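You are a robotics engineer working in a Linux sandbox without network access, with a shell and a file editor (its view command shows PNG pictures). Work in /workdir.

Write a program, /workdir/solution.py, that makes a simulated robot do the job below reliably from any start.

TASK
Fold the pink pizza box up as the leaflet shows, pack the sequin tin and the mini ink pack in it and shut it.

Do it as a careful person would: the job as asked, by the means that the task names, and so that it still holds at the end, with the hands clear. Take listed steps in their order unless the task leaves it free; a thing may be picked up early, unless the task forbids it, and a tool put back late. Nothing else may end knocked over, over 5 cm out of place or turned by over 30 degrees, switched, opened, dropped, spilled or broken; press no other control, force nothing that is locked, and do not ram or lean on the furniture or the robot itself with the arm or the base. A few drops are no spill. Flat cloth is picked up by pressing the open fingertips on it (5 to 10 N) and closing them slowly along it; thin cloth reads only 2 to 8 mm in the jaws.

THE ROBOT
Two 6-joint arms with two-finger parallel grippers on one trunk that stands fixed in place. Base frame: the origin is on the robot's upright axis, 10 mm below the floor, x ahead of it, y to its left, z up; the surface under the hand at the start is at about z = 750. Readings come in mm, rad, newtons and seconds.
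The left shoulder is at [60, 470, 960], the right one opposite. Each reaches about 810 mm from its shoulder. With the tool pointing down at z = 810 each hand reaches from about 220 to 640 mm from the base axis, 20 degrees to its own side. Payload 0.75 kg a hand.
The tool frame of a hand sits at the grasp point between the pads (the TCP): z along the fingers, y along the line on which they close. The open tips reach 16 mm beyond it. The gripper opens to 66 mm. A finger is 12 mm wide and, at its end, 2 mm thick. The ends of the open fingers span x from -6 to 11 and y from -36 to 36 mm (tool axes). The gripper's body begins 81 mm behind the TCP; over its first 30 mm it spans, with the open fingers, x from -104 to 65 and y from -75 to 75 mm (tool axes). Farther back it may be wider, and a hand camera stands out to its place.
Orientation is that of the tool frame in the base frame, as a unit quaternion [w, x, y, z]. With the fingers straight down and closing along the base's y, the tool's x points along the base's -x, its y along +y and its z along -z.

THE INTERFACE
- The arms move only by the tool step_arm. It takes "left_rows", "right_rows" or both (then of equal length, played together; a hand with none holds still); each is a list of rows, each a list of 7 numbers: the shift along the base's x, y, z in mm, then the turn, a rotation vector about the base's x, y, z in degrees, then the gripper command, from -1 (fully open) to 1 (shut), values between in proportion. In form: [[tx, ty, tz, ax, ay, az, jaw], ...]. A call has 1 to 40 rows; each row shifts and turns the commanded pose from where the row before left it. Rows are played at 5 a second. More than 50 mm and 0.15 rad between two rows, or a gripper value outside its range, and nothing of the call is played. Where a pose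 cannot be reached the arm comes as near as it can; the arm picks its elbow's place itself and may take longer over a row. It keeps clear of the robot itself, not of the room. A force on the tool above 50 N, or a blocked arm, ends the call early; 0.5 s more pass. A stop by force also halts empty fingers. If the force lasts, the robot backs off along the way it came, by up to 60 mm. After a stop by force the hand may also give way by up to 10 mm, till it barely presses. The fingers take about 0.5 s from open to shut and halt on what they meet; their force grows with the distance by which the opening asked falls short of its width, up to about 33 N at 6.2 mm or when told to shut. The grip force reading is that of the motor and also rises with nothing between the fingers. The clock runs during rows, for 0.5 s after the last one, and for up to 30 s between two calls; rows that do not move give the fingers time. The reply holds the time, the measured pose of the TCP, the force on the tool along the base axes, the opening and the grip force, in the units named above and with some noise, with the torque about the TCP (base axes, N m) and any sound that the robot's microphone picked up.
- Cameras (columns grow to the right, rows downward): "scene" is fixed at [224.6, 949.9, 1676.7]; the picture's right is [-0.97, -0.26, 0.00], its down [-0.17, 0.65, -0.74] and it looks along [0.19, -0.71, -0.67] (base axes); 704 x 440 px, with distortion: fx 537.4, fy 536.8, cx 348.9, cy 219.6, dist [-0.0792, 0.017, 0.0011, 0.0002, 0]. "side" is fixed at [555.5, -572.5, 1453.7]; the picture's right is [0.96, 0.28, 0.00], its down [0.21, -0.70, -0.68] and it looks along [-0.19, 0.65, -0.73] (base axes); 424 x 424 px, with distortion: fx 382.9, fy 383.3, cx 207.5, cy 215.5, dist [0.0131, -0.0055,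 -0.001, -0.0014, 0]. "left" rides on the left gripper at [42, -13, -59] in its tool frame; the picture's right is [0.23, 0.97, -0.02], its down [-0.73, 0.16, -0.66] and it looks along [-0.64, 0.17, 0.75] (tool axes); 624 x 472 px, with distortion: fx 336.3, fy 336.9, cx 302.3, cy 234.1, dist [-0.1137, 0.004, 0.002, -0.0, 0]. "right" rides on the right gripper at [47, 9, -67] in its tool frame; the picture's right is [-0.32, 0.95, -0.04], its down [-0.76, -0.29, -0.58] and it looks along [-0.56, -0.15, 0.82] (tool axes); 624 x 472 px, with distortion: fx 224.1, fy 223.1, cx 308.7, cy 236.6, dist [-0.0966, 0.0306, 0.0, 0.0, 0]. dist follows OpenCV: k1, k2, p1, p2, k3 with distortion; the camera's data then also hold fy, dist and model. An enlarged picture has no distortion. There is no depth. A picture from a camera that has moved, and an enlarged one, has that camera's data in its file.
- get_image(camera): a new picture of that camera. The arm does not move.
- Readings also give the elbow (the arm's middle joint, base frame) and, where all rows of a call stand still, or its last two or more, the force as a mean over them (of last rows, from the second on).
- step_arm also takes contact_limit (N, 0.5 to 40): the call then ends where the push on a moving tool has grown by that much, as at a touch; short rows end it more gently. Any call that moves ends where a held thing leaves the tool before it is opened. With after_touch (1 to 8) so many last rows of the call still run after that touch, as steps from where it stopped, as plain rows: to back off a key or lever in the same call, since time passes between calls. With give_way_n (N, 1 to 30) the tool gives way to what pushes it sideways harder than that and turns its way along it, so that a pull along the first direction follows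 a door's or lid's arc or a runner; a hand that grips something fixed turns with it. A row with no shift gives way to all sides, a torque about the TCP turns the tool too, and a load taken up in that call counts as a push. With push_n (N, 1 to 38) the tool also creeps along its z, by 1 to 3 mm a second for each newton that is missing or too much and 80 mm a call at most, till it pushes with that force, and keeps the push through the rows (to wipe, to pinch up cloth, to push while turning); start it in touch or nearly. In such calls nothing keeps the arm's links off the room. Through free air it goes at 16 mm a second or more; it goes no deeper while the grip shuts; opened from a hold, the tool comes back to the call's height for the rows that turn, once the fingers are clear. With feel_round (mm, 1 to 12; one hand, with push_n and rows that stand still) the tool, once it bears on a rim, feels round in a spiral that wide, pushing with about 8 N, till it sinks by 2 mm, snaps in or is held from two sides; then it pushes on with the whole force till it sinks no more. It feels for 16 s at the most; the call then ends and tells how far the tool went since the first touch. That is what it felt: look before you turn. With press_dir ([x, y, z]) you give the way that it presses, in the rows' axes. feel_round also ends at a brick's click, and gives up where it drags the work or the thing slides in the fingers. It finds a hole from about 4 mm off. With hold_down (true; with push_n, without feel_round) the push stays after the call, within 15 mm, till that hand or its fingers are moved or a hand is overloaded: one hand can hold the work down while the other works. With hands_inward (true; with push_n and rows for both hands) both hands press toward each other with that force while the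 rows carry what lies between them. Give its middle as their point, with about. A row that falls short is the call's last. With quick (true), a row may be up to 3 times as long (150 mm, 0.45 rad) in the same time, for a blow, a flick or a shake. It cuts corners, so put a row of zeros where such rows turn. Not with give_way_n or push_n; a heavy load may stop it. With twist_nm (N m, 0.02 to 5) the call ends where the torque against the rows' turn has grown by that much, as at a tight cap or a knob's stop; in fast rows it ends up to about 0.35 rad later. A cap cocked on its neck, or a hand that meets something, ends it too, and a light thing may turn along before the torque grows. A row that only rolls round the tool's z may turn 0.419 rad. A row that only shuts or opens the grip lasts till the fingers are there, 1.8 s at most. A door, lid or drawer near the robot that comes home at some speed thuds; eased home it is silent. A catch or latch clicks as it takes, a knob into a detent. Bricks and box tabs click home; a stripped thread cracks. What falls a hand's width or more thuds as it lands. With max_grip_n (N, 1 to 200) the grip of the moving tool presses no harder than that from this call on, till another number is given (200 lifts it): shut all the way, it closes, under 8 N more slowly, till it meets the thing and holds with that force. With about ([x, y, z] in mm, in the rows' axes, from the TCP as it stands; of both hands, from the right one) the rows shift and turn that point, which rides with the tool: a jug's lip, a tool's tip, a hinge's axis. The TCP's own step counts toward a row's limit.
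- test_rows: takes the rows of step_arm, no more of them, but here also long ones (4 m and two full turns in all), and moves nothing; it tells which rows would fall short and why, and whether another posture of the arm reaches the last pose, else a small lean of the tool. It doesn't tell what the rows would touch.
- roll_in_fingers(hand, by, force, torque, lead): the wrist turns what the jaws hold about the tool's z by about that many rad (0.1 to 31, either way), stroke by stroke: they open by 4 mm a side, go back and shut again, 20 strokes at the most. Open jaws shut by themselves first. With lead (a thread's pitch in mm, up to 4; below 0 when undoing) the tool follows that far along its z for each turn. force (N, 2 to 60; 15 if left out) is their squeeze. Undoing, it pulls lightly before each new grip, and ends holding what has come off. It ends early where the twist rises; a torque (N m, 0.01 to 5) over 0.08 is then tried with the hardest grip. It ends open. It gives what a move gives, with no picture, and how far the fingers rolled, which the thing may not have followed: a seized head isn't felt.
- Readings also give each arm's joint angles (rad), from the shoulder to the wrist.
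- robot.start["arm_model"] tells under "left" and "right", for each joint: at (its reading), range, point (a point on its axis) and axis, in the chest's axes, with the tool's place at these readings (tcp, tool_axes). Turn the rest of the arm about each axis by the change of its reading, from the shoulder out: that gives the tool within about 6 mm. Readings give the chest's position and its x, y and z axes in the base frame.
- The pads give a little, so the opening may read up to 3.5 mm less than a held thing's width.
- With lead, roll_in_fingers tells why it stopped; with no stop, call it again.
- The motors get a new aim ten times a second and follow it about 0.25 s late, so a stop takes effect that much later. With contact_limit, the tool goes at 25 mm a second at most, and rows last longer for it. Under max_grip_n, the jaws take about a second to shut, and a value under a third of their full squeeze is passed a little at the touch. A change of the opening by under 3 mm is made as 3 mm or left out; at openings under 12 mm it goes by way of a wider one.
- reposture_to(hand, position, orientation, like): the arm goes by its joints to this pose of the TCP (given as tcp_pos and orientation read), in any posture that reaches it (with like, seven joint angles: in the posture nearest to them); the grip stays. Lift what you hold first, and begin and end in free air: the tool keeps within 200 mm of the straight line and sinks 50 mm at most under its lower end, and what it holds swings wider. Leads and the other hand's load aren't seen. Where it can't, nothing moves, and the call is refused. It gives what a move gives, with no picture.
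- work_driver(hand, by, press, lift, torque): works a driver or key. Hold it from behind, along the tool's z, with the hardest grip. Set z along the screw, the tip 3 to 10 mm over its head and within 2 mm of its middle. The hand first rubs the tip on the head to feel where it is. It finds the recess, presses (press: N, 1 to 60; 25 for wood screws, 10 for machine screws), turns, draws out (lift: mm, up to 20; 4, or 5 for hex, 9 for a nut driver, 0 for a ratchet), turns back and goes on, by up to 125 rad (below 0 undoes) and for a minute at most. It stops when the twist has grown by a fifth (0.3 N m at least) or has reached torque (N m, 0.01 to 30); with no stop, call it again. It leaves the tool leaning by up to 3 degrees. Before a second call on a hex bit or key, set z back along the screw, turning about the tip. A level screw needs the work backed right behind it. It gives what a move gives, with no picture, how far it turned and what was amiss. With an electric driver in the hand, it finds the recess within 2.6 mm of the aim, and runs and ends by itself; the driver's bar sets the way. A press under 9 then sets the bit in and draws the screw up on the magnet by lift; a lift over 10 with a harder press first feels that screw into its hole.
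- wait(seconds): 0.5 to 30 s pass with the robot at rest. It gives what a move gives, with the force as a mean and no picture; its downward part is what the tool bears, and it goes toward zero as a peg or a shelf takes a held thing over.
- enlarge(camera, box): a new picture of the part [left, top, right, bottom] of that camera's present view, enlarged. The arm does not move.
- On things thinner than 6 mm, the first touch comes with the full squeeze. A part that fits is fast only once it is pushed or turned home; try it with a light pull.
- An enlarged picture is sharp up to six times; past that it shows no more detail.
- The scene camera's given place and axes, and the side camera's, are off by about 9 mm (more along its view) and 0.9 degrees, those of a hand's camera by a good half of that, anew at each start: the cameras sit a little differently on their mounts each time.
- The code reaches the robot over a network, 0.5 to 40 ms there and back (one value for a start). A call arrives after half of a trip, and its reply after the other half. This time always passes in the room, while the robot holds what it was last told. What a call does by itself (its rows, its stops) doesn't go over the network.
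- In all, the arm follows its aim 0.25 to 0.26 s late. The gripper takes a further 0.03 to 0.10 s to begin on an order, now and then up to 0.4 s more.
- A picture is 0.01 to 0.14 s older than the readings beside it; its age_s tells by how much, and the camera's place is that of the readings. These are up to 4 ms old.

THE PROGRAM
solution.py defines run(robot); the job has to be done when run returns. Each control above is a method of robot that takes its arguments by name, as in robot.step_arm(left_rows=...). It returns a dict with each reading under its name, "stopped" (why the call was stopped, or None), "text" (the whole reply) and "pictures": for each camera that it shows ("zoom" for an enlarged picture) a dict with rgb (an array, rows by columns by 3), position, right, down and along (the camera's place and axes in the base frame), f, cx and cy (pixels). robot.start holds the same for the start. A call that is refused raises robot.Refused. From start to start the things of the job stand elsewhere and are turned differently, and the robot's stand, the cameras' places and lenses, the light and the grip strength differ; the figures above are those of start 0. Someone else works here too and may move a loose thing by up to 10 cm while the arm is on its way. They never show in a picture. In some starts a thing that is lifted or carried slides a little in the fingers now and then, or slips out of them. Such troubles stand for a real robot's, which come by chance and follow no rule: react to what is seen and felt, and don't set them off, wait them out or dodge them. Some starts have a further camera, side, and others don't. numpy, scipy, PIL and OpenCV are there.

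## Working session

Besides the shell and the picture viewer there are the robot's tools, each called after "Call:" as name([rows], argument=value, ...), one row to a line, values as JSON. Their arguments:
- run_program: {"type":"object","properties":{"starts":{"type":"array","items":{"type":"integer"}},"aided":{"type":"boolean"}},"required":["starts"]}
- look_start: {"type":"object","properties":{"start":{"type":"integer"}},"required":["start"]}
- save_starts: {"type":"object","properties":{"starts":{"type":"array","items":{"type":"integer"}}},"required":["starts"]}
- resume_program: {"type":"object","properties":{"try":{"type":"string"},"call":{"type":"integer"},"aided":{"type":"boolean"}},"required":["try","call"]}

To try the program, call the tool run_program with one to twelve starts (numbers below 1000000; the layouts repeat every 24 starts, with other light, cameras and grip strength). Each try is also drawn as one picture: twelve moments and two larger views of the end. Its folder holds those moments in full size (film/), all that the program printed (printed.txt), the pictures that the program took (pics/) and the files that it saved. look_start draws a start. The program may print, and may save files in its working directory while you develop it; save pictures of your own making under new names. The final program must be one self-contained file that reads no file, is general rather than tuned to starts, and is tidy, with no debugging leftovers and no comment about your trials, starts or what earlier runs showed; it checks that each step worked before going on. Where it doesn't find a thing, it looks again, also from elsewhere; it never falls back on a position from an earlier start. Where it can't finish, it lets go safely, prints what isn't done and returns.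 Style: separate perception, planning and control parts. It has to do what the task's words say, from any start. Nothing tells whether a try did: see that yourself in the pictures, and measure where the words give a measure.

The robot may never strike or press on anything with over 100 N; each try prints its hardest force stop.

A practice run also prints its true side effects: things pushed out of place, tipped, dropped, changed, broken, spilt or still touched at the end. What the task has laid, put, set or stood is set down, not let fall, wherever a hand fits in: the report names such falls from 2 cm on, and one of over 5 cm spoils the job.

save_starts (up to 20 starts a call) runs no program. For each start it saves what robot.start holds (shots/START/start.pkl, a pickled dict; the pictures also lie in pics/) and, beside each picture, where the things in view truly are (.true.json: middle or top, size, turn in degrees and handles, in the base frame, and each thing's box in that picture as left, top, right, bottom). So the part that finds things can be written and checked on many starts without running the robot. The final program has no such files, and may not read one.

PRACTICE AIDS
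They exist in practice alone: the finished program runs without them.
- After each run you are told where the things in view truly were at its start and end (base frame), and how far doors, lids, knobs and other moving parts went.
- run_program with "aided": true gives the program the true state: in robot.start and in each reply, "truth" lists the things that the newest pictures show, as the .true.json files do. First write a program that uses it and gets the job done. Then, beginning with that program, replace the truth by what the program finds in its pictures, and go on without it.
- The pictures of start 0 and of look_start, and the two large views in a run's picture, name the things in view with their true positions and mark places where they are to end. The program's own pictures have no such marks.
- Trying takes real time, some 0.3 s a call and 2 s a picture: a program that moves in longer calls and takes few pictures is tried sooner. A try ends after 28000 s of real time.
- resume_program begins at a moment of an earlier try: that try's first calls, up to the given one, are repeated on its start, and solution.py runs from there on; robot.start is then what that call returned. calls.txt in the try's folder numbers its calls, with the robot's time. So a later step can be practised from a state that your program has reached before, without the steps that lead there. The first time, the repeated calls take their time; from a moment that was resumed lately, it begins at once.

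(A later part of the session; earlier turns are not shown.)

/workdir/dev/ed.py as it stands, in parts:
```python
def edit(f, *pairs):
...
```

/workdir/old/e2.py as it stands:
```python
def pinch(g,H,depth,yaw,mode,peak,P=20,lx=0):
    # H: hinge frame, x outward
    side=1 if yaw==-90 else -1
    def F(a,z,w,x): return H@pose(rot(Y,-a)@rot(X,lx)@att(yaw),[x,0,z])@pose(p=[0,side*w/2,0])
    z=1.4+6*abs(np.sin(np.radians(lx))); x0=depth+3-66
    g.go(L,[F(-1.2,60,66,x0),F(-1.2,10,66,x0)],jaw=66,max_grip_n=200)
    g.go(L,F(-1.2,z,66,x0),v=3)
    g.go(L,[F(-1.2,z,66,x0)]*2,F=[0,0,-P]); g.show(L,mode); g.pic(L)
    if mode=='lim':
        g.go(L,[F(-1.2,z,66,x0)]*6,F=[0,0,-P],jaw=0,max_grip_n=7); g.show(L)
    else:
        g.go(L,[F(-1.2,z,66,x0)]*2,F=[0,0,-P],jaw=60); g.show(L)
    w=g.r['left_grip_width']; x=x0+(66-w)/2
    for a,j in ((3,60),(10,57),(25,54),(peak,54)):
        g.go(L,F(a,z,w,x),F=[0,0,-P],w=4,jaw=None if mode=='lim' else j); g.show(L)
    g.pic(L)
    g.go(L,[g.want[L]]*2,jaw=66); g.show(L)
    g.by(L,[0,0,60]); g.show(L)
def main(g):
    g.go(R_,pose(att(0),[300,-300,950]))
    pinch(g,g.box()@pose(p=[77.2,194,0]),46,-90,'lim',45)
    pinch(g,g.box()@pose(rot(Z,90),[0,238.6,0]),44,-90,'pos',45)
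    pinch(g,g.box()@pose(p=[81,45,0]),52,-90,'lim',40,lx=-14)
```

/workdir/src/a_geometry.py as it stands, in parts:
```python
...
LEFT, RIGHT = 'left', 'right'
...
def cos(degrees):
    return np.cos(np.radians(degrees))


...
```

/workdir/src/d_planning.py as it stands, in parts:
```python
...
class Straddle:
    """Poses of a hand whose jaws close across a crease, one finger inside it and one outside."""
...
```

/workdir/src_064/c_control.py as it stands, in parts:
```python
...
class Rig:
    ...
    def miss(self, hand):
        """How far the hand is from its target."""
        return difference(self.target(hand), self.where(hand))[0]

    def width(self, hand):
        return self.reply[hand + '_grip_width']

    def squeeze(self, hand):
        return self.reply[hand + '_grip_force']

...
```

```bash
cd /workdir; cat src/d_planning.py | tail -n +331; cat src/c_control.py
```

```text
def plan_fetching(thing, box, high, spin):
    """Takes a thing, turns it by `spin` on a low way to the tray, and lifts it over the front wall."""
    start = pose((turn(Z, -spin) @ high)[:3, :3], thing.top - GRIP_DEPTH * Z)
    outside = high[:3, 3] - 135 * box.frame[:3, 1]
    path = np.linspace(start[:3, 3], outside, 12)
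    beside_tray = min(wall.beside(path).min() for wall in tray_walls(box)) < 28
    path[:, 2] = outside[2] if beside_tray else start[2, 3] + 25
    carry = [Way(pose((turn(Z, a) @ start)[:3, :3], point), speed=15) for a, point in zip(np.linspace(0, spin, 12), path)]
    return ([Way(shift(z=35) @ start, min(OPEN, thing.size[1] + 15))], [Way(start, speed=6)], carry,
            [Way(pose(high[:3, :3], outside), speed=12), Way(high, speed=15)])


def plan_closing(box, flip):
    """One finger pushes the lid up and over; the other comes to stand behind the back wall.

    A lid that is bent already is pushed close to its crease till the back wall is upright.
    """
    hand = Straddle(box, 'back wall', flip)
    wall, lid = box['back wall'], box['lid']
    bent = lid > 25
    first, near = (12, 12) if bent else (np.clip((62 - WALL * sin(wall)) / sin(max(wall + lid, 5)), 52, 98), 52)

    def way(wall, lid, lever=52, lean=None, off=TOP):
        x, _, z = apply(inv(hand.hinge) @ box.but({'back wall': wall, 'lid': lid}).placed['lid'],
                        (0, HALF_LENGTH + WALL + lever, -off))
        if lean is None:
            lean = np.degrees(np.arccos(max(cos(60), (2 - x) / 65)))
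        width = np.clip((2 - x) / cos(lean), 22, OPEN) if bent else np.interp(wall, (60, 90), (30, OPEN))
        return Way(hand.at(x, z, -lean, -width / 2), width, speed=5)

    ready = way(wall, lid, first, 66, 12)
    up = [way(a, lid, lever, lean) for a, lever, lean in np.linspace((wall, first, 66), (90, near, 60), 8)]
    over = [way(90, a, lever) for a, lever in np.linspace((lid, near), (AJAR[0], 52), 13)]
    home = [way(90, a) for a in np.linspace(AJAR[-1], 90, 5)] + [Way(way(90, 94).T, push=6)] * 2
    return ([Way(ready.T @ shift(z=-80), ready.jaw)], [ready] + up + over, [way(90, a) for a in AJAR], home,
            [way(90, 86), Way(way(90, 86).T @ shift(z=-50))])


def plan_tucking(box, bend=111, lever=30):
    """The fingertips push the lid's flap in and follow it down to the front wall.

    They bend it no more than they must, for it is the flap's spring that keeps the lid shut.
    """
    def way(lid, flap, off=0):
        crease = box.but({'back wall': 90, 'lid': lid}).hinge('lid flap')
        point = apply(crease @ turn(Y, -flap), (min(lever, crease[2, 3] - box['z'] - WALL - 10), 0, -TOP - 2 - off))
        return Way(pose((box.frame @ attitude(90, 55, -90))[:3, :3], point), 50, speed=5)

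    ready = way(AJAR[0], box['lid flap'], 24)
    push = [way(AJAR[0], a) for a in (*np.linspace(box['lid flap'], bend, 10), bend)]
    down = [way(a, np.interp(a, (71, AJAR[-1]), (bend, 104))) for a in AJAR]
    return [Way(ready.T @ shift(z=-50), 50), ready], push, down, [Way(down[-1].T @ shift(z=-40), speed=12)]


# ---- The steps of each stage: a hand, and the plans that it may choose from, the most liked first. ----

def straddles(box, name):
    return sorted((Straddle(box, name, flip) for flip in (1, -1)), key=lambda hand: -hand.at(0, 0)[1, 0])


def board_step(board):
    """The fingertips keep the board from sliding. They are aimed a little above it; their push brings them down."""
    spots = [(x, y, 1) for x in np.linspace(-1, 1, 5) for y in np.linspace(-1, 1, 5)] * np.r_[board.size / 2 - 25, 7]
    poses = (shift(*apply(board.frame, spot)) @ attitude(yaw, 12, -130)
             for spot in sorted(spots, key=np.linalg.norm) for yaw in (90, 0))
    return RIGHT, [([Way(shift(z=9) @ T, 30)], [Way(T, push=force, speed=3) for force in (0, 5, 10, 15, 18, 18)]) for T in poses]


def prying_step(box, name, stance=PRYING_STANCE):
    return LEFT, [plan_prying(hand, box[name], *stance) for hand in straddles(box, name)]


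def wall_step(box, name, angle, peak, rest):
    leans = {max(angle - 90, min(angle - slope, -10)) for slope in (48, 44)}
    return LEFT, [plan_wall_fold(hand, angle, lean, peak, rest) for lean in sorted(leans) for hand in straddles(box, name)]


def wall_peak(angle, card):
    return min(card.peak(88), 137) if angle > 36 else 100


def side_wall_steps(box, name, card):
    """What is left to do: prying the wall off the table, bending it upright, and bending it past that."""
    angle, steps = box[name], []
    if angle < LEAST_FOR_FORK:
        steps.append(prying_step(box, name))
        angle = card.rest(44)
    for _ in range(1 + (angle <= 36)):
        peak = wall_peak(angle, card)
        steps.append(wall_step(box, name, angle, peak, card.rest(peak)))
        angle = max(card.rest(peak), 45)
    return steps


def holding_step(box):
    return RIGHT, [plan_pressing(box, 25, -160, attitude(*turned), 4, 13) for turned in ((-30, 44, -90), (-15, 40, -95))]


def ear_step(box, name, peak, rest):
    return LEFT, [plan_ear(box, name, peak, rest, flip) for flip in (1, -1)]


def raising_steps(box):
    return [(LEFT, [plan_pressing(box, 0, 15, attitude(yaw, 38, 90), 4, 14) for yaw in (90, 45, 0)]),
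            (RIGHT, [plan_raising(box, flip) for flip in (1, -1)])]


def rolling_steps(box):
    return [(LEFT, [plan_steadying(box, 'right', 28, 30, flip) for flip in (1, -1)]),
            (RIGHT, [plan_rolling(box, skew) for skew in (24, 30)]), (LEFT, [plan_latching(box)])]


def tipping_step(box):
    return LEFT, [plan_tipping(box, yaw) for yaw in (0, 180)]


def pinning_step(box):
    return RIGHT, [plan_pinning(box)]


def wing_step(box, side, peak, rest):
    return LEFT, [plan_wing(box, side, peak, rest, flip * SIDES[side]) for flip in (1, -1)]


def flap_step(box, peak, rest):
    return LEFT, [plan_flap(box, peak, rest, flip) for flip in (-1, 1)]


def setting_step(box, size, x):
    return RIGHT, [plan_setting_down(box, size, x, yaw + flip, lean * cos(flip))
                   for lean in (0, 10, 16, 22, 28, 33) for yaw in (-90, -100, -110) for flip in (0, 180)]


def closing_steps(box):
    return [(RIGHT, [plan_pinning(box) + plan_tucking(box)]), (LEFT, [plan_closing(box, flip) for flip in (1, -1)])]


def displaced(plan, motion, wider=0):
    return [[Way(motion @ way.T, way.jaw and min(OPEN, way.jaw + wider), way.push, way.at, way.speed, way.spin) for way in part]
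            for part in plan]


def remoteness(places, x, y, yaw):
    return np.linalg.norm(np.c_[places[:, :2] - (x, y), 3 * wrap(places[:, 2] - yaw)], axis=1)


class Workspace:
    """Judges plans by their margin in mm: to the joints' limits, the robot's platform and what is on the table."""

    ENOUGH, AMPLE = 5, 18

    def __init__(self, arms, table):
        self.arms, self.table = arms, table
        self.things, self.packed = {}, []
        self.slippery = False

    def move_packed(self, motion):
        for item in self.packed:
            thing = self.things[item]
            self.things[item] = Block(motion @ thing.frame, thing.size, thing.rounding)

    def free(self, points, blocks=None):
        if blocks is None:
            blocks = [block for item, block in self.things.items() if item not in self.packed]
        return np.minimum.reduce([self.table.distance(points), *(block.distance(points) for block in blocks)])

    def under_board(self, box):
        return self.table.board.distance(place_points(box, EDGE_PANEL, EDGE_POINT)).min() < -2

    def hand_margins(self, hand, plan, motions=np.eye(4)[None], blocks=None):
        ways = [way for part in plan for way in part]
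        jaws = np.array(list(accumulate((way.jaw for way in ways), lambda a, b: a if b is None else b)))
        T = motions[:, None] @ np.array([shift(z=60) @ ways[0].T] + [way.T for way in ways])
        q = self.arms[hand].joints_at(T)
        stretch = np.linalg.norm(T[..., :3, 3] - HAND_LENGTH * T[..., :3, 2] - SHOULDER[hand], axis=-1).max(1)
        leeway = np.concatenate([q - JOINT_LOW, JOINT_HIGH - q, q[..., 4:5] - LEAST_WRIST_BEND], -1)
        joints = np.minimum(120 * leeway.min((1, 2)), FULL_STRETCH - stretch)
        joints[(joints < 1) | (np.abs(np.diff(q, axis=1)).max((1, 2)) > 2)] = -99
        some = np.linspace(0, len(ways) - 1, min(len(ways), 24)).astype(int)
        T, outline = T[:, some + 1], np.array([hand_outline(jaw) for jaw in jaws[some]])
        points = outline @ T[..., :3, :3].swapaxes(2, 3) + T[..., None, :3, 3]
        platform = np.minimum(np.maximum(points[..., 0] - PLATFORM_FRONT, points[..., 2] - PLATFORM_TOP),
                              np.linalg.norm((points - SHOULDER[hand])[..., :2], axis=-1) - ARM_FOOT_RADIUS)
        on_table = np.where(points[..., 2] < self.table.z + 3, self.table.inward(points) + 5, np.inf)
        return np.minimum(joints, np.minimum.reduce([self.free(points, blocks), platform, on_table]).min((1, 2)))

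    def box_margins(self, box, motions):
        """The card is to be clear of other things, with its base and lid well on the table.

        Once the tray is made, the lid has to be free to rise past the robot's platform.
        """
        def moved(points):
            return points @ motions[:, :3, :3].swapaxes(1, 2) + motions[:, None, :3, 3]

        points = moved(place_points(box, EDGE_PANEL[::5], EDGE_POINT[::5]))
        borne = self.table.inward(moved(apply(box.frame, [(0, 0, 0), (0, 180, 0)]))) - (45, 15)
        overhead = points[..., 0] - PLATFORM_FRONT + (8 if box['front wall'] > 80 else np.inf)
        return np.minimum(np.minimum(self.free(points), overhead).min(1), borne.min(1))

    def choose(self, hand, plans, blocks=None):
        """The first plan with enough margin, else the one with most; and that margin."""
        best = None, -np.inf
        for plan in plans:
            margin = self.hand_margins(hand, plan, blocks=blocks)[0]
            best = max(best, (plan, margin), key=lambda choice: choice[1])
            if margin > self.ENOUGH:
                break
        return best

    def margins(self, box, steps, motions, floor=-25):
        margins = np.minimum(self.box_margins(box, motions), self.AMPLE)
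        for hand, plans in steps:
            left = margins > floor
            margins[left] = np.minimum(margins[left], np.max([self.hand_margins(hand, plan, motions[left]) for plan in plans], 0))
        return margins

    def rate_places(self, box, steps):
        """Places (x, y, yaw) for the box with their margins for these steps, and their merits given the way there.

        Flat card turns under the fingertips only a little, and only on a long way.
        """
        flat = max(box['left side'], box['right side']) < 65
        yaws = wrap(box['yaw'] + np.array([0, -10, 10])) if flat else range(-36, 37, 8)
        places = np.array([(x, y, yaw) for x in range(290, 500, 12) for y in range(20, 400, 20) for yaw in yaws])
        way, turning = remoteness(places, box['x'], box['y'], box['yaw'] * flat), np.abs(wrap(places[:, 2] - box['yaw']))
        cost = 0.06 * way + 1.5 * turning if flat else 0.01 * way
        places, cost = (values[way > 10 * turning * flat] for values in (places, cost))
        motions = np.array([shift(x, y, box['z']) @ turn(Z, yaw) for x, y, yaw in places]) @ inv(box.frame)
        margins = np.concatenate([self.margins(box, steps, some) for some in np.array_split(motions, 8)])
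        return places, margins, margins - cost

    def plan_room(self, box, steps, enough):
        """A better place for the box to do these steps at and a plan to move it there, or None if it may stay."""
        now = self.margins(box, steps, np.eye(4)[None])[0]
        if now > enough:
            return None
        places, margins, merits = self.rate_places(box, steps)
        order = np.argsort(remoteness(places, *places[merits.argmax()]) - 8 * np.maximum(merits, -30))
        worth = (margins > now + 4) & (remoteness(places, box['x'], box['y'], box['yaw']) > 7)
        shove = self.slippery and max(box['left side'], box['right side']) < LEAST_FOR_FORK
        for plans, place in product([plans_to_shove, plans_to_move][not shove:], places[order[worth[order]][:200]]):
            goal = box.but(zip(('x', 'y', 'yaw'), place))
            on_way = self.box_margins(box, slide_between(box, goal))
            if on_way.min() > min(0, on_way[0], on_way[-1]) - 10:
                plan, margin = self.choose(LEFT, plans(box, goal))
                if margin > 0:
                    return goal, plan
        return None

    def plan_packing(self, item, box):
        """The plans to fetch an item and to set it down that have most margin together."""
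        thing, others = self.things[item], [block for other, block in self.things.items() if other is not item]
        best = -10, None, None
        for setting in setting_step(box, thing.size, SLOTS[item])[1]:
            high = setting[0][0].T
            limit = min(self.hand_margins(RIGHT, setting, blocks=others + tray_walls(box))[0], self.ENOUGH)
            spins = np.arange(-360, 361, 15 if thing.rounding else 180) + wrap(bearing(high[:3, 1]) - 90 - thing.yaw, 180)
            if limit > best[0]:
                plans = (plan_fetching(thing, box, high, spin) for spin in sorted(spins, key=abs))
                fetching, margin = self.choose(RIGHT, plans, others)
                best = max(best, (min(margin, limit), fetching, setting), key=lambda choice: choice[0])
        self.last = best[0]
        if best[1] is None:
            raise Trouble(f'the {item.name} is out of reach')
        return best[1:]
from a_geometry import *
# ======================================================================================
# Control
# ======================================================================================

OPEN, SHUT = 66, 0
PUSH_STEP = 8.5
JOINT_STIFFNESS = np.array([150, 210, 220, 50, 60, 20.])


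class Trouble(Exception):
    """A step could not be done as planned."""


class Way:
    """A waypoint: the hand's pose, its opening, and a downward push at `at` along the tool's y."""

    def __init__(self, T, jaw=None, push=0, at=0, speed=25, spin=6):
        self.T, self.jaw, self.push, self.at, self.speed, self.spin = T, jaw, push, at, speed, spin


class Arm:
    """Turns true poses into rows that make up for the arm's zero errors, sag and friction."""

    def __init__(self, hand):
        self.hand = hand
        self.zero_error, self.footing = np.zeros(6), np.eye(4)
        self.jaw, self.push = OPEN, 0
        self.trim, self.behind = np.zeros((2, 6))
        self.command = self.aim = self.heading = self.torque = None

    def restart(self, command, joints):
        self.command, self.aim, self.push = command, joints, 0
        self.heading, self.torque, self.trim, self.behind = np.zeros((4, 6))

    def pose_at(self, joints):
        return self.footing @ forward(self.hand, joints + self.zero_error)

    @property
    def target(self):
        return self.pose_at(self.aim)

    def joints_at(self, T):
        """The joint readings at which the hand truly has these poses."""
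        return inverse(self.hand, inv(self.footing) @ T) - self.zero_error

    def solve(self, T):
        q = self.joints_at(T)
        return q if np.all((q > JOINT_LOW) & (q < JOINT_HIGH)) else None

    def above(self, T, height):
        """The pose raised to this height, and drawn in as far as the arm's reach needs."""
        raised = shift(z=max(0, height - T[2, 3])) @ T
        inward = unit((SHOULDER[self.hand] - T[:3, 3]) * [1, 1, 0])
        poses = (shift(*inward * way) @ raised for way in range(0, 100, 5))
        return next((T for T in poses if self.solve(T) is not None), raised)

    def command_before(self, rows):
        T = self.command
        for row in rows[::-1]:
            T = pose(exp(-np.radians(row[3:6])) @ T[:3, :3], T[:3, 3] - row[:3])
        return T

    def rows_to_joints(self, q, push=0, at=0):
        T, points, axes = arm_chain(self.hand, q)
        torque = np.cross(axes, apply(T, at * Y) - points) @ (-push * Z) / 1000
        change = q - self.aim + self.behind + (torque - self.torque) / JOINT_STIFFNESS
        self.heading = np.clip(self.heading + change / np.radians(0.06), -1, 1)
        self.aim, self.torque, self.push = q, torque, push
        g = gravity_torques(self.hand, q)
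        friction = np.radians([0.18, 0.41 + 0.115 * abs(g[1] - torque[1]), 0.5, 0.17, 0.28, 0.19])
        sag = np.radians([0, 0.17 + 0.18 * g[1], 0.42, 0.8 * g[3], 0.4 * g[4] - 0.06, 0])
        lead = self.trim - sag + friction * self.heading + torque / JOINT_STIFFNESS
        command = forward(self.hand, q + lead) @ inv(TCP_TO_TIP)
        step, rotation = difference(self.command, command)
        self.command = command
        n = int(max(np.linalg.norm(step) / 49, np.linalg.norm(rotation) / 0.148)) + 1
        return [[*map(float, np.r_[step, np.degrees(rotation)] / n), float(1 - 2 * self.jaw / OPEN)]] * n

    def rows_along(self, ways):
        """Rows for straight moves through the waypoints, in which the push changes gently."""
        here, push, plan = self.target, self.push, []
        for way in ways:
            step, rotation = difference(here, way.T)
            n = int(max(np.linalg.norm(step) / way.speed, np.degrees(np.linalg.norm(rotation)) / way.spin,
                        abs(way.push - push) / PUSH_STEP)) + 1
            for t in np.arange(1, n + 1) / n:
                q = self.solve(pose(exp(rotation * t) @ here[:3, :3], here[:3, 3] + step * t))
                if q is None or np.abs(q - (plan[-1][0] if plan else self.aim)).max() > 1:
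                    raise Trouble(f'the {self.hand} arm cannot reach {np.round(way.T[:3, 3])}')
                push += np.clip(way.push - push, -PUSH_STEP, PUSH_STEP)
                plan.append((q, push, way))
            here = way.T
        rows = []
        for q, push, way in plan:
            self.jaw = self.jaw if way.jaw is None else way.jaw
            rows += self.rows_to_joints(q, push, way.at)
        return rows

    def rows_swinging(self, T):
        """Rows for a straight move in free air in which the wrist's joints turn evenly."""
        start, end, here = self.aim, self.solve(T), self.target
        if end is None:
            raise Trouble(f'the {self.hand} arm cannot reach {np.round(T[:3, 3])}')
        step = T[:3, 3] - here[:3, 3]
        n = int(max(np.linalg.norm(step) / 28, np.abs(end - start).max() / 0.12)) + 1
        rows = []
        for t in np.arange(1, n + 1) / n:
            even = start + (end - start) * t
            q = self.solve(pose(self.pose_at(even)[:3, :3], here[:3, 3] + step * t))
            rows += self.rows_to_joints(even if q is None or np.abs(q - even).max() > 0.6 else q)
        return rows


def padded(rows):
    """The hands' rows at equal length: the hand that is done first holds still."""
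    count = max(map(len, rows.values()))
    return {hand: r + [[0.] * 6 + r[-1][6:]] * (count - len(r)) for hand, r in rows.items()}


class Rig:
    """The robot's two arms."""

    def __init__(self, robot):
        self.robot, self.reply = robot, robot.start
        self.arms = {hand: Arm(hand) for hand in SHOULDER}
        self.clicks = 0
        for hand in SHOULDER:
            self.restart(hand)

    def joints(self, hand):
        return read_joints(self.reply, hand)

    def where(self, hand):
        return self.arms[hand].pose_at(self.joints(hand))

    def target(self, hand):
        return self.arms[hand].target

    def miss(self, hand):
        """How far the hand is from its target."""
        return difference(self.target(hand), self.where(hand))[0]

    def width(self, hand):
        return self.reply[hand + '_grip_width']

    def squeeze(self, hand):
        return self.reply[hand + '_grip_force']

    def adopt(self, calibration):
        for hand, arm in self.arms.items():
            arm.zero_error, arm.footing = calibration.zero_error(hand), calibration.footing(hand)

    def order(self, hand, T):
        """Gives the arm an absolute command, from which rows can be reckoned."""
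        x, y, z, w = Rotation.from_matrix(T[:3, :3]).as_quat().tolist()
        try:
            self.reply = self.robot.reposture_to(hand=hand, position=T[:3, 3].tolist(), orientation=[w, x, y, z],
                                                 like=self.reply[hand + '_joint angles'])
        except self.robot.Refused as refusal:
            self.restart(hand)
            raise Trouble(refusal)

    def restart(self, hand):
        self.arms[hand].restart(read_tcp(self.reply, hand), self.joints(hand))

    def anchor(self, hand):
        T = shift(z=15) @ read_tcp(self.reply, hand)
        with suppress(Trouble):
            self.order(hand, T)
            self.arms[hand].restart(T, self.joints(hand))

    def play(self, rows, carrying=False, **options):
        """Plays rows of one or both hands. A stop resets the commands of both; an idle hand gets its own back.

        Card that is being folded may lose touch with a finger, which stops the call. The rows then go on.
        """
        rows, done = padded(rows), 0
        while done < max(map(len, rows.values())):
            self.reply = self.robot.step_arm(**{hand + '_rows': r[done:done + 40] for hand, r in rows.items()}, **options)
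            self.clicks += str(self.reply.get('heard')).count('click')
            fault = self.reply['stopped'] or next((key for key in self.reply if 'out of reach' in key), None)
            lost = fault and not carrying and re.search(r'row (\d+).*left the tool', fault)
            done += int(lost.group(1)) if lost else 40
            if fault: print('FAULT', TAP.n, fault[:90])
            for hand, arm in self.arms.items() if fault else ():
                if lost or hand not in rows:
                    self.order(hand, arm.command_before(rows.get(hand, [])[done:]))
                else:
                    self.restart(hand)
            if fault and not lost:
                raise Trouble(fault)

    def move(self, hand, *ways, **options):
        self.play({hand: self.arms[hand].rows_along(ways)}, **options)

    def hover(self, hand, T, height, jaw):
        """Goes up to at least this height and over to above the pose."""
        arm = self.arms[hand]
        if arm.target[2, 3] < height - 1:
            self.move(hand, Way(arm.above(arm.target, height)))
        arm.jaw = jaw
        self.play({hand: arm.rows_swinging(arm.above(T, height))})

    def descend(self, hand, T):
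        drop = self.target(hand)[2, 3] - T[2, 3]
        if drop > 0.5:
            self.move(hand, *(Way(shift(z=min(z, drop)) @ T) for z in (50, 12)), Way(T, speed=6))

    def travel(self, hand, T, height, jaw):
        self.hover(hand, T, height, jaw)
        self.descend(hand, T)

    def grip(self, hand, jaw, **options):
        self.arms[hand].jaw = jaw
        self.play({hand: [[0.] * 6 + [float(1 - 2 * jaw / OPEN)]] * 2}, **options)

    def pause(self, hand):
        self.grip(hand, self.arms[hand].jaw)

    def let_go(self, hand):
        """After a stop: opens, and backs out along the fingers and upward."""
        arm = self.arms[hand]
        with suppress(Trouble):
            self.move(hand, Way(shift(z=2) @ arm.target))
        with suppress(Trouble):
            self.grip(hand, min(OPEN, max(arm.jaw, self.width(hand) + 18)), max_grip_n=200)
        with suppress(Trouble):
            self.move(hand, Way(arm.above(arm.target @ shift(z=-40), arm.target[2, 3] + 60), speed=10))

    def wait(self, seconds):
        self.reply = self.robot.wait(seconds=seconds)

    def trim(self, hand):
        """In free air: learns by how much the joints miss their aim. A command that has gone astray is renewed."""
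        arm = self.arms[hand]
        if np.linalg.norm(self.miss(hand)) > 9:
            print('ASTRAY', TAP.n, self.miss(hand))
            self.order(hand, arm.command)
        arm.trim = np.clip(arm.trim + 0.8 * (arm.aim - self.joints(hand)), -0.01, 0.01)

    def follow(self, ways, force=6):
        """The hands pass their waypoints in step, and make up for the give of the arms up to about this force."""
        limit = force * np.array([0.6, 0.6, 0.4, 0.2, 0.2, 0.03]) / JOINT_STIFFNESS
        arms = [self.arms[hand] for hand in ways]
        for step in zip(*ways.values()):
            self.play({arm.hand: arm.rows_along([way]) for arm, way in zip(arms, step)})
            for arm in arms:
                arm.behind = arm.aim - self.joints(arm.hand)
                arm.trim = np.clip(arm.trim + 0.6 * arm.behind, -limit, limit)
        for arm in arms:
            arm.behind = np.zeros(6)

    def relax(self, *hands):
        for hand in hands:
            self.arms[hand].trim = np.zeros(6)
```

```bash
cd /workdir; cat dev/hooks.py dev/lib.py; cat dev/e2.py; ls runs | tail -30
```

```text
# ---------------- dev hooks (never part of the final program)
import pickle, glob, time, sys, traceback, builtins
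np.set_printoptions(precision=1, suppress=True, linewidth=220)
RESUME = None; STOP = 99; FIX = False; LOUD = False
def print(*a):
    with open('dev.txt', 'a') as f: builtins.print(*a, file=f)
    if LOUD: builtins.print(*a)
def f0(a): return ' '.join('%.0f' % x for x in np.ravel(a))
def f1(a): return ' '.join('%.1f' % x for x in np.ravel(a))
def ab(n): return ''.join(w[0] for w in n.split()).upper()
class Tap:
    def __init__(s, robot):
        s._r = robot; s.start = robot.start; s.Refused = robot.Refused; s.log = [('start', {}, robot.start)]; s.n0 = 0; s.T = {}; s.upd(robot.start); s.notes = []
    def upd(s, r):
        for t in r.get('truth', []): s.T[t['name'].replace('pink pizza box ', '')] = t
    @property
    def n(s): return s.n0 + len(s.log) - 1
    def __getattr__(s, n):
        def f(**k):
            r = getattr(s._r, n)(**k); s.log.append((n, k, r)); s.upd(r)
            for key in r:
                if not key.startswith(('left_', 'right_', 'chest', 'time', 'text', 'stopped', 'truth', 'pictures', 'taken', 'stops')) and 'allow a turn' not in key and n != 'enlarge': print(s.n, key, r[key])
            return r
        return f
TAP = None
def true_box(z):
    b = TAP.T['pink pizza box']
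    return Box({'x': b['centre'][0], 'y': b['centre'][1], 'z': z, 'yaw': b['yaw'], **{n: TAP.T[n]['now'] for n in HINGES if n in TAP.T}})
LAST = {}
def truth_line():
    if 'pink pizza box' not in TAP.T: return ''
    b = TAP.T['pink pizza box']; new = {n: TAP.T[n]['now'] for n in HINGES if n in TAP.T and abs(TAP.T[n]['now'] - LAST.get(n, 0)) > 2.5}; LAST.update(new)
    return 'B ' + f0([*b['centre'][:2], b['yaw']]) + (' t%d' % b['tilt'] if b['tilt'] else '') + ' ' + ' '.join(f"{ab(n)}{a:.0f}" for n, a in new.items())
def show(rig, h, tag='', B=np.eye(4)):
    M, C = rig.where(h), rig.target(h)
    print(TAP.n, tag, 'e', f0(B[:3, :3].T @ (M[:3, 3] - C[:3, 3])), 'F%.0f' % np.linalg.norm(rig.reply[h + '_force']), 'w%.1f/%.0f' % (rig.width(h), rig.squeeze(h)), truth_line())
class _P(pickle.Pickler):
    def persistent_id(s, o):
        for n in ('TAP', 'TIN', 'INK_PACK'):
            if o is globals()[n]: return n
        if isinstance(o, type) and globals().get(o.__name__) is o and o.__module__ == __name__: return o.__name__
class _U(pickle.Unpickler):
    def persistent_load(s, p): return globals()[p]
def save(state, tag=''):
    for v in state[0].eyes.wide.values(): v.logs = v.pink = v.light = v.robot = v.rgb = None
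    with open(f'state{TAP.n}.pkl', 'wb') as f: _P(f).dump((state, TAP.T))
    print('[%d %s]' % (TAP.n, tag))
def load():
    global RESUME
    if isinstance(RESUME, list): RESUME = min(RESUME, key=lambda r: abs(TAP.start['time'] - float([l for l in open(f'/workdir/runs/{r[0]}/calls.txt') if l.startswith(f'{r[1]} ')][0].split()[1])))
    state, T = _U(open(glob.glob(f'/workdir/runs/{RESUME[0]}/state{RESUME[1]}.pkl')[0], 'rb')).load()
    TAP.n0 = RESUME[1]; TAP.T = {**T, **TAP.T}
    return state
def run(robot):
    global TAP
    TAP = Tap(robot)
    try: main(TAP)
    except Exception: print(traceback.format_exc()); builtins.print(traceback.format_exc()[-200:])
    finally: pickle.dump(TAP.log, open('log.pkl', 'wb')); _P(open('notes.pkl', 'wb')).dump(TAP.notes)
def truth_mapped(job):
    t = true_box(job.box['z']); T = job.fix @ t.frame
    return t.but({'x': T[0, 3], 'y': T[1, 3], 'yaw': bearing(T[:3, 0])})
_look, _find, _room = Job.look, Job.find_items, Workspace.plan_room
def dev_look(job):
    before, expected, n0, t0 = job.box, dict(job.expected), len(TAP.log), time.process_time()
    try: _look(job)
    except Trouble as e: print('LOOKFAIL', e)
    if 'pink pizza box' not in TAP.T: return
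    t = truth_mapped(job); d = {k: wrap(job.box[k] - t[k]) for k in ('x', 'y', 'yaw', *HINGES)}
    TAP.notes.append(('look', n0, len(TAP.log), before.values, expected, set(job.loose), t.values, job.eyes.calibration.errors, job.eyes.pink_levels))
    if t['wall top'] > 75: d['wall top'] = d['inner wall'] = 0
    if t['lid'] > 85: d.update(dict.fromkeys(hanging_on(['lid'])[1:], 0))
    bad = max(abs(d['x']), abs(d['y'])) > 5 or max(abs(d[n]) for n in HINGES) > 12
    print(TAP.n, ' look q%.2f %.0fs' % (job.fit, time.process_time() - t0), truth_line(), '| err', ' '.join('%s%+.0f' % (ab(k) if k in HINGES else k, v) for k, v in d.items() if abs(v) > (4 if k in HINGES else 2)), 'BAD' * bool(bad))
    if bad and FIX: job.box = t
def dev_find(job, items, near):
    _find(job, items, near)
    if not hasattr(job, 'fix') and 'pink pizza box' in TAP.T: job.fix = shift(*(job.box.frame[:3, 3] - TAP.T['pink pizza box']['centre']))
    for it in items:
        b, t = job.space.things[it], TAP.T.get(it.name)
        if t: print(TAP.n, ' item', ab(it.name), np.round(it.last, 2).tolist(), 'err', f1(b.top - job.fix[:3, 3] - [*t['centre'][:2], t['foot_top_z'][1]]), 'w%.1f' % (b.size[1] - t['size'][1]), 'in box', f0(apply(inv(job.box.frame), b.top)))
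def dev_room(space, box, steps, enough):
    m = _room(space, box, steps, enough)
    if m: print('  move to', f0([m[0][k] for k in ('x', 'y', 'yaw')]))
    else:
        ms = [space.box_margins(box, np.eye(4)[None])[0]] + [space.choose(*st)[1] for st in steps]
        if min(ms) < 5: print('  margins', f0(ms))
    return m
Job.look, Job.find_items, Workspace.plan_room = dev_look, dev_find, dev_room
def snap(job, cam='scene', r=90, at=(0, 0, 30)):
    job.eyes.close_up(cam, apply(job.box.frame, [at]), r)
STAGES = ['survey', 'fold_side_walls', 'fold_ears', 'raise_front_wall', 'roll_inner_wall', 'fold_back_wall', 'fold_lid', 'pack TIN', 'pack INK_PACK', 'shut']
def after(job, i): pass
def main(robot):
    job, first = load() if RESUME else (Job(robot), 0)
    for i in range(first, min(len(STAGES), STOP + 1)):
        name, *args = STAGES[i].split()
        try: getattr(job, name)(*[globals()[a] for a in args])
        except Trouble as e:
            print('FAILED', name, e); builtins.print('FAILED', name, e); return
        after(job, i); save((job, i + 1), STAGES[i] + ' done')
    builtins.print('DONE')
RESUME = ('064_start23', 73); STOP = 3
_load = load
def load():
    job, i = _load(); job.stances = {}; job.space.slippery = False
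    return job, i
059_start13
059_start14
059_start15
059_start16
059_start17
059_start18
059_start19
059_start2
059_start8
059_start9
060_start13
061_start13
062_start13
063_start13
064_start10
064_start13
064_start14
064_start16
064_start17
064_start19
064_start20
064_start21
064_start22
064_start23
064_start3
064_start5
065_start21
066_start21
067_start23
068_start23
```

```bash
cd /workdir/dev; grep -E "pinch|peak|look" ../runs/068_start23/dev.txt | cut -c1-120 | head -60; cat pr.py
```

```text
85  look q0.92 1s B 365 178 -6  | err  
97  look q0.88 1s B 312 190 -6  | err  
104 pinch -2.4,-1.0 e 2 -0 1 F22 w47.9/8 B 313 190 -5 
105 peak e -1 2 -4 F19 w43.5/0 B 312 190 -5 
113  look q0.87 1s B 312 190 -5  | err  
120 pinch -2.7,-3.5 e 3 0 1 F20 w48.6/4 B 312 190 -5 
121 peak e -0 5 -4 F18 w45.6/0 B 310 190 -5 
129  look q0.83 1s B 308 189 -5 RS3 | err  
136 pinch -3.0,-5.5 e 4 1 2 F20 w51.1/0 B 309 189 -5 
137 peak e -1 3 -3 F19 w48.8/0 B 306 190 -5 RS8
145  look q0.81 1s B 306 190 -5  | err  
152 pinch -3.3,-5.5 e 6 1 1 F21 w49.6/0 B 307 189 -5 t2 RS2
159  look q0.78 1s B 302 191 -4 RS7 | err  
166 pinch -2.6,-5.5 e 3 -0 1 F21 w50.7/2 B 303 191 -4 
167 peak e -1 2 -3 F17 w49.8/0 B 299 192 -3 RS49
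175  look q0.81 2s B 299 192 -3 RS20 | err  
187  look q0.81 1s B 300 193 -3  | err  
201  look q0.64 1s B 301 193 -3 RS57 | err  
215  look q0.77 2s B 304 195 -3 RS81 | err  
227  look q0.90 1s B 436 201 12  | err  
234 pinch -2.4,-1.0 e 6 0 2 F31 w48.6/0 B 434 199 11 RS78
241  look q0.90 2s B 434 202 11  | err  
248 pinch -1.7,-1.0 e 3 -1 1 F29 w51.7/6 B 434 202 11 
249 peak e 2 -0 -3 F29 w46.2/0 B 434 202 11 LS15
257  look q0.89 2s B 435 202 11  | err  
271  look q0.86 1s B 434 210 12 LS58 | err  
285  look q0.88 2s B 434 213 13 LS80 | err  
297  look q0.84 1s B 423 239 -3  | err  
318  look q0.82 2s B 423 238 -3 RS81 RFE88 | err  
333  look q0.81 2s B 423 238 -4 LFE88 | err  
348  look q0.80 2s B 423 238 -4 RS81 RBE90 | err  
363  look q0.82 2s B 423 238 -3 LS81 LBE87 | err  
372 pinch -2.4,-1.0 e 2 0 2 F22 w43.9/1 B 423 237 -4 
373 peak e -1 -2 -3 F20 w41.4/0 B 423 238 -4 LS76 LFE92
381  look q0.87 2s B 423 237 -3 LFE88 RS78 | err  
388 pinch -2.7,-1.0 e 5 -0 1 F22 w43.3/0 B 423 237 -3 
395  look q0.87 2s B 424 241 -3  | err  
402 pinch -2.0,-1.0 e 3 0 1 F21 w47.9/7 B 423 240 -3 
403 peak e -0 -2 -1 F20 w47.7/10 B 423 242 -4 WT3 IW40
415  look q0.86 2s B 423 243 -4 IW21 | err  
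437  look q0.87 5s B 422 243 -4 FW33 WT1 IW9 | err  
import glob,re,sys
for d in sorted(sum([glob.glob('/workdir/runs/'+a) for a in sys.argv[1:]],[])):
    L=open(d+'/dev.txt').read().split('\n'); out=[]; stage='S'
    for i,l in enumerate(L):
        if 'fold_ears done' in l: stage='I'
        m=re.match(r'(\d+) pinch (\S+) e (\S+) (\S+) (\S+) F(\d+) w(\S+) B (\S+) (\S+) (\S+)( t\d)?',l)
        if not m: continue
        nx=next(x for x in L[i+1:] if 'FAULT' not in x); p=re.match(r'\d+ peak e (\S+) (\S+) (\S+) F\d+ w(\S+)/(\d+) B \S+ \S+ \S+(.*)',nx)
        ok=p and int(p[5])>1
        out.append(f"{m[2]} x{m[3]} z{m[5]} F{m[6]} {m[7]}{m[11] or ''} "+('-' if not p else f'OK {p[4]}/{p[5]}{p[6]} @{m[8]},{m[9]},{m[10]}\n     ' if ok else f'no y{p[2]}{p[6].rstrip()}')+' |')
    print(d.split('/')[-1],'\n      ',*out[:9])
```

```bash
cd /workdir/dev; cat > /tmp/e.py <<'EOF'
from ed import edit
edit('e_job',(("        stuck_on_table = rig.squeeze(LEFT) < 3","        if not stuck_on_table:"),
"""        held_back = rig.miss(LEFT) @ outward if rig.squeeze(LEFT) < 3 else 0
        beyond_crease = Straddle(self.box, name, 1).length * cos(self.box[name]) - rig.width(LEFT)
        if rig.squeeze(LEFT) > 3:
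            foot = np.clip(foot - 0.7 * (beyond_crease - 0.5), -5, 3)
        self.stances[name] = np.clip(tilt + (0.7 if held_back > 2.8 else -0.3), -3.3, -1), foot
        if held_back < 4:"""))
EOF
cat ed.py; PYTHONPATH=. python3 /tmp/e.py; grep -n "held_back" -B4 -A10 ../src/e_job.py | sed -n 1,30p
```

```text
def edit(f, *pairs):
    p='/workdir/'+(f if '/' in f else 'src/'+f+'.py'); s=open(p).read()
    for a,b in pairs:
        if isinstance(a,tuple):
            i=s.index(a[0]); j=s.index(a[1],i); s=s[:i]+b+s[j:]
        else:
            assert s.count(a)==1,(s.count(a),a); s=s.replace(a,b)
    open(p,'w').write(s)
193-        miss = rig.miss(LEFT) * [1, 1, 0]
194-        pinch, lift, leave, away = displaced(parts, shift(*miss), -miss @ outward)
195-        rig.move(LEFT, *pinch)
196-        show(rig, LEFT, 'pinch %.1f,%.1f' % (tilt, foot), self.box.hinge(name))
197:        held_back = rig.miss(LEFT) @ outward if rig.squeeze(LEFT) < 3 else 0
198-        beyond_crease = Straddle(self.box, name, 1).length * cos(self.box[name]) - rig.width(LEFT)
199-        if rig.squeeze(LEFT) > 3:
200-            foot = np.clip(foot - 0.7 * (beyond_crease - 0.5), -5, 3)
201:        self.stances[name] = np.clip(tilt + (0.7 if held_back > 2.8 else -0.3), -3.3, -1), foot
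202:        if held_back < 4:        if not stuck_on_table:
203-            rig.move(LEFT, *lift)
204-            show(rig, LEFT, 'peak', self.box.hinge(name))
205-            if rig.squeeze(LEFT) > 1:
206-                self.expected[name] = self.card.rest(42)
207-                rig.wait(HOLD_SECONDS)
208-            rig.move(LEFT, *leave)
209-        rig.move(LEFT, *away)
210-
211-    # ---- The leaflet's steps ----
212-
```

```bash
cd /workdir/dev; sed -i 's/        if held_back < 4:        if not stuck_on_table:/        if held_back < 4:/' ../src/e_job.py; ./x.sh < e1.py; python3 -c "import ast;ast.parse(open('/workdir/solution.py').read())"; wc -c e1.py
```

```text
0 e1.py
```

Call:
run_program(starts=[10,21,3,47,30,31,24,121,98,28,32,33], aided=true)

```text
start 10: the program ran to its end; ended at 1468 s after 687 calls; force stops 1, the hardest at 51 N; side effects: none; picture: runs/069_start10/film.png
truly, at the start (base frame, mm): pink pizza box middle [309.0, 173.0, 736.0], turned -6.0 degrees; sequin tin middle [311.0, -204.0, 751.0], turned 57.0 degrees; pink pizza box inside top [309.0, 174.0, 737.0], turned -6.0 degrees; mini ink pack middle [307.0, -111.0, 751.0], turned -144.0 degrees; small project board middle [307.0, -169.0, 739.0], turned -2.0 degrees; tea towel middle [587.0, -220.0, 762.0], its own corners [[568.0, -176.0, 740.0], [677.0, -195.0, 746.0], [690.0, -259.0, 819.0], [489.0, -322.0, 747.0]], 23% lying open; grey tub middle [584.0, -202.0, 775.0], turned -97.0 degrees; pink pizza box inner wall middle [295.0, 26.0, 736.0], turned to 0.0 degrees (shut 90.0, open 0.0); pink pizza box front wall middle [300.0, 82.0, 736.0], turned to -0.0 degrees (shut 90.0, open 0.0); pink pizza box wall top middle [297.0, 54.0, 736.0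], turned to -0.0 degrees (shut 90.0, open 0.0); pink pizza box left front ear middle [194.0, 92.0, 736.0], turned to -0.0 degrees (shut 90.0, open 0.0); pink pizza box left side middle [202.0, 183.0, 736.0], turned to -0.0 degrees (shut 90.0, open 0.0); pink pizza box right front ear middle [406.0, 71.0, 736.0], turned to -0.0 degrees (shut 90.0, open 0.0); pink pizza box right side middle [415.0, 162.0, 736.0], turned to -0.0 degrees (shut 90.0, open 0.0); pink pizza box back wall middle [318.0, 263.0, 736.0], turned to -0.0 degrees (shut 90.0, open 0.0); teal dotty washi roll middle [323.0, -479.0, 742.0], turned -113.0 degrees
truly, at the end (base frame, mm): pink pizza box middle [353.0, 102.0, 736.0], turned -4.0 degrees; sequin tin middle [383.0, 101.0, 745.0], turned 51.0 degrees; pink pizza box inside top [353.0, 103.0, 737.0], turned -4.0 degrees; mini ink pack middle [319.0, 104.0, 745.0], turned 86.0 degrees; small project board middle [307.0, -169.0, 739.0], turned -2.0 degrees; teal dotty washi roll middle [323.0, -479.0, 742.0], turned -113.0 degrees; purple dotty washi roll middle [185.0, -449.0, 742.0], turned -54.0 degrees; tea towel middle [588.0, -219.0, 761.0], its own corners [[570.0, -175.0, 740.0], [679.0, -195.0, 746.0], [691.0, -259.0, 819.0], [488.0, -320.0, 745.0]], 23% lying open; grey tub middle [586.0, -201.0, 775.0], turned -98.0 degrees; pink pizza box back wall middle [358.0, 167.0, 762.0], turned to 87.8 degrees (shut 90.0, open 0.0); pink pizza box left back ear middle [304.0, 168.0, 762.0], turned to 89.5 degrees (shut 90.0, open 0.0); pink pizza box lid middle [354.0, 107.0, 785.0], turned to 95.0 degrees (shut 90.0, open 0.0); keeper bar middle [411.0, -527.0, 740.0], turned -119.0 degrees; pink pizza box right back ear middle [411.0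, 160.0, 762.0], turned to 89.5 degrees (shut 90.0, open 0.0); pink pizza box wall top middle [349.0, 39.0, 788.0], turned to 95.6 degrees (shut 90.0, open 0.0); orange dotty washi roll middle [298.0, -547.0, 742.0], turned 144.0 degrees
truly, parts that move: pink pizza box inner wall turns from 90 (shut) to 0 (open) degrees: 0 at the start, -6 to 129.4 on the way, 83.7 at the end; pink pizza box front wall turns from 90 (shut) to 0 (open) degrees: -0 at the start, -2.3 to 91.2 on the way, 89.5 at the end; pink pizza box wall top turns from 90 (shut) to 0 (open) degrees: -0 at the start, -4.8 to 97.1 on the way, 95.6 at the end; pink pizza box left front ear turns from 90 (shut) to 0 (open) degrees: -0 at the start, -0.2 to 149 on the way, 89.6 at the end; pink pizza box left side turns from 90 (shut) to 0 (open) degrees: -0 at the start, -0 to 136.3 on the way, 89.8 at the end; pink pizza box right front ear turns from 90 (shut) to 0 (open) degrees: -0 at the start, -0.8 to 150.1 on the way, 89.6 at the end; pink pizza box right side turns from 90 (shut) to 0 (open) degrees: -0 at the start, -0 to 136 on the way, 89.8 at the end; pink pizza box back wall turns from 90 (shut) to 0 (open) degrees: -0 at the start, -0.9 to 90.9 on the way, 87.8 at the end
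DONE

start 21: the program ran to its end; ended at 1374 s after 628 calls; force stops 0; side effects: none; picture: runs/069_start21/film.png
truly, at the start (base frame, mm): pink pizza box middle [395.0, 155.0, 744.0], turned 7.0 degrees; sequin tin middle [475.0, -112.0, 760.0], turned 89.0 degrees; pink pizza box inside top [395.0, 157.0, 745.0], turned 7.0 degrees; mini ink pack middle [481.0, -212.0, 760.0], turned -95.0 degrees; pink pizza box left side middle [288.0, 143.0, 744.0], turned to -0.0 degrees (shut 90.0, open 0.0); pink pizza box left front ear middle [299.0, 52.0, 744.0], turned to -0.0 degrees (shut 90.0, open 0.0); pink pizza box front wall middle [405.0, 65.0, 744.0], turned to -0.0 degrees (shut 90.0, open 0.0); pink pizza box wall top middle [409.0, 37.0, 744.0], turned to -0.0 degrees (shut 90.0, open 0.0); pink pizza box inner wall middle [412.0, 9.0, 744.0], turned to -0.0 degrees (shut 90.0, open 0.0); pink pizza box left back ear middle [278.0, 232.0, 744.0], turned to 0.0 degrees (shut 90.0, open 0.0); pink pizza box back wall middle [384.0, 246.0, 744.0], turned to -0.0 degrees (shut 90.0, open 0.0); small project board middle [471.0, -174.0, 747.0], turned -177.0 degrees; pink pizza box right side middle [501.0, 168.0, 744.0], turned to -0.0 degrees (shut 90.0, open 0.0); pink pizza box right front ear middle [512.0, 77.0, 744.0], turned to -0.0 degrees (shut 90.0, open 0.0); pink pizza box right back ear middle [490.0, 257.0, 744.0], turned to 0.0 degrees (shut 90.0, open 0.0); pink pizza box left lid wing middle [277.0, 324.0, 744.0], turned to 0.0 degrees (shut 90.0, open 0.0)
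truly, at the end (base frame, mm): pink pizza box middle [376.0, 99.0, 744.0], turned -6.0 degrees; sequin tin middle [407.0, 105.0, 753.0], turned 87.0 degrees; pink pizza box inside top [376.0, 101.0, 745.0], turned -6.0 degrees; mini ink pack middle [345.0, 105.0, 753.0], turned -95.0 degrees; small project board middle [471.0, -174.0, 747.0], turned -177.0 degrees; purple dotty washi roll middle [335.0, -491.0, 750.0], turned -107.0 degrees; teal dotty washi roll middle [421.0, -486.0, 750.0], turned -158.0 degrees; pink pizza box back wall middle [383.0, 165.0, 770.0], turned to 87.8 degrees (shut 90.0, open 0.0); pink pizza box left back ear middle [330.0, 167.0, 770.0], turned to 89.5 degrees (shut 90.0, open 0.0); pink pizza box wall top middle [369.0, 37.0, 796.0], turned to 96.6 degrees (shut 90.0, open 0.0); pink pizza box right back ear middle [435.0, 156.0, 769.0], turned to 89.5 degrees (shut 90.0, open 0.0); pink pizza box lid middle [377.0, 105.0, 793.0], turned to 95.0 degrees (shut 90.0, open 0.0); pink pizza box front wall middle [369.0, 35.0, 770.0], turned to 89.5 degrees (shut 90.0, open 0.0); pink pizza box left front ear middle [318.0, 43.0, 770.0], turned to 89.6 degrees (shut 90.0, open 0.0); pink pizza box inner wall middle [370.0, 40.0, 770.0], turned to 82.6 degrees (shut 90.0, open 0.0); pink pizza box right front ear middle [421.0, 32.0, 770.0], turned to 89.6 degrees (shut 90.0, open 0.0)
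truly, parts that move: pink pizza box left side turns from 90 (shut) to 0 (open) degrees: -0 at the start, -0 to 135.2 on the way, 89.8 at the end; pink pizza box left front ear turns from 90 (shut) to 0 (open) degrees: -0 at the start, -0.9 to 148.5 on the way, 89.6 at the end; pink pizza box front wall turns from 90 (shut) to 0 (open) degrees: -0 at the start, -2.8 to 90.5 on the way, 89.5 at the end; pink pizza box wall top turns from 90 (shut) to 0 (open) degrees: -0 at the start, -3.4 to 97 on the way, 96.6 at the end; pink pizza box inner wall turns from 90 (shut) to 0 (open) degrees: -0 at the start, -0.1 to 125.1 on the way, 82.6 at the end; pink pizza box left back ear turns from 90 (shut) to 0 (open) degrees: 0 at the start, -0.7 to 146 on the way, 89.5 at the end; pink pizza box back wall turns from 90 (shut) to 0 (open) degrees: -0 at the start, -1.2 to 90.5 on the way, 87.8 at the end; pink pizza box right side turns from 90 (shut) to 0 (open) degrees: -0 at the start, -0 to 135.6 on the way, 90.3 at the end
DONE

start 3: the program ran to its end; ended at 1560 s after 715 calls; force stops 0; side effects: none; picture: runs/069_start3/film.png
truly, at the start (base frame, mm): pink pizza box middle [261.0, 257.0, 744.0], turned -8.0 degrees; sequin tin middle [439.0, -166.0, 760.0], turned -95.0 degrees; pink pizza box inside top [261.0, 258.0, 745.0], turned -8.0 degrees; mini ink pack middle [380.0, -105.0, 760.0], turned 153.0 degrees; pizza box leaflet middle [625.0, 293.0, 876.0], turned -80.0 degrees; pink pizza box right back ear middle [380.0, 330.0, 744.0], turned to 0.0 degrees (shut 90.0, open 0.0); pink pizza box right lid wing middle [384.0, 422.0, 744.0], turned to 0.0 degrees (shut 90.0, open 0.0); pink pizza box right side middle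 [367.0, 241.0, 744.0], turned to -0.0 degrees (shut 90.0, open 0.0); small project board middle [415.0, -117.0, 747.0], turned 46.0 degrees; pink pizza box lid middle [287.0, 433.0, 744.0], turned to 0.0 degrees (shut 90.0, open 0.0); pink pizza box back wall middle [274.0, 347.0, 744.0], turned to -0.0 degrees (shut 90.0, open 0.0); pink pizza box lid flap middle [299.0, 515.0, 744.0], turned to 0.0 degrees (shut 90.0, open 0.0); pink pizza box right front ear middle [353.0, 151.0, 744.0], turned to -0.0 degrees (shut 90.0, open 0.0); pink pizza box inner wall middle [239.0, 112.0, 744.0], turned to -0.0 degrees (shut 90.0, open 0.0); pink pizza box wall top middle [243.0, 139.0, 744.0], turned to -0.0 degrees (shut 90.0, open 0.0); pink pizza box left lid wing middle [192.0, 451.0, 744.0], turned to 0.0 degrees (shut 90.0, open 0.0)
truly, at the end (base frame, mm): pink pizza box middle [360.0, 115.0, 744.0], turned -6.0 degrees; sequin tin middle [393.0, 121.0, 753.0], turned -95.0 degrees; pink pizza box inside top [360.0, 116.0, 745.0], turned -6.0 degrees; mini ink pack middle [327.0, 127.0, 753.0], turned 84.0 degrees; purple dotty washi roll middle [366.0, -410.0, 750.0], turned 1.0 degrees; small project board middle [415.0, -117.0, 747.0], turned 46.0 degrees; teal dotty washi roll middle [440.0, -427.0, 750.0], turned -131.0 degrees; pink pizza box back wall middle [367.0, 180.0, 770.0], turned to 87.8 degrees (shut 90.0, open 0.0); pink pizza box left back ear middle [314.0, 182.0, 770.0], turned to 89.5 degrees (shut 90.0, open 0.0); pink pizza box right back ear middle [420.0, 171.0, 770.0], turned to 89.5 degrees (shut 90.0, open 0.0); pink pizza box lid middle [361.0, 120.0, 793.0], turned to 95.0 degrees (shut 90.0, open 0.0); pizza box leaflet middle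 [627.0, 294.0, 876.0], turned -79.0 degrees; orange dotty washi roll middle [458.0, -519.0, 750.0], turned 134.0 degrees; pink pizza box left lid wing middle [283.0, 126.0, 773.0], turned to 89.9 degrees (shut 90.0, open 0.0); keeper bar middle [553.0, -450.0, 748.0], turned -104.0 degrees; pink pizza box left side middle [279.0, 123.0, 770.0], turned to 89.8 degrees (shut 90.0, open 0.0)
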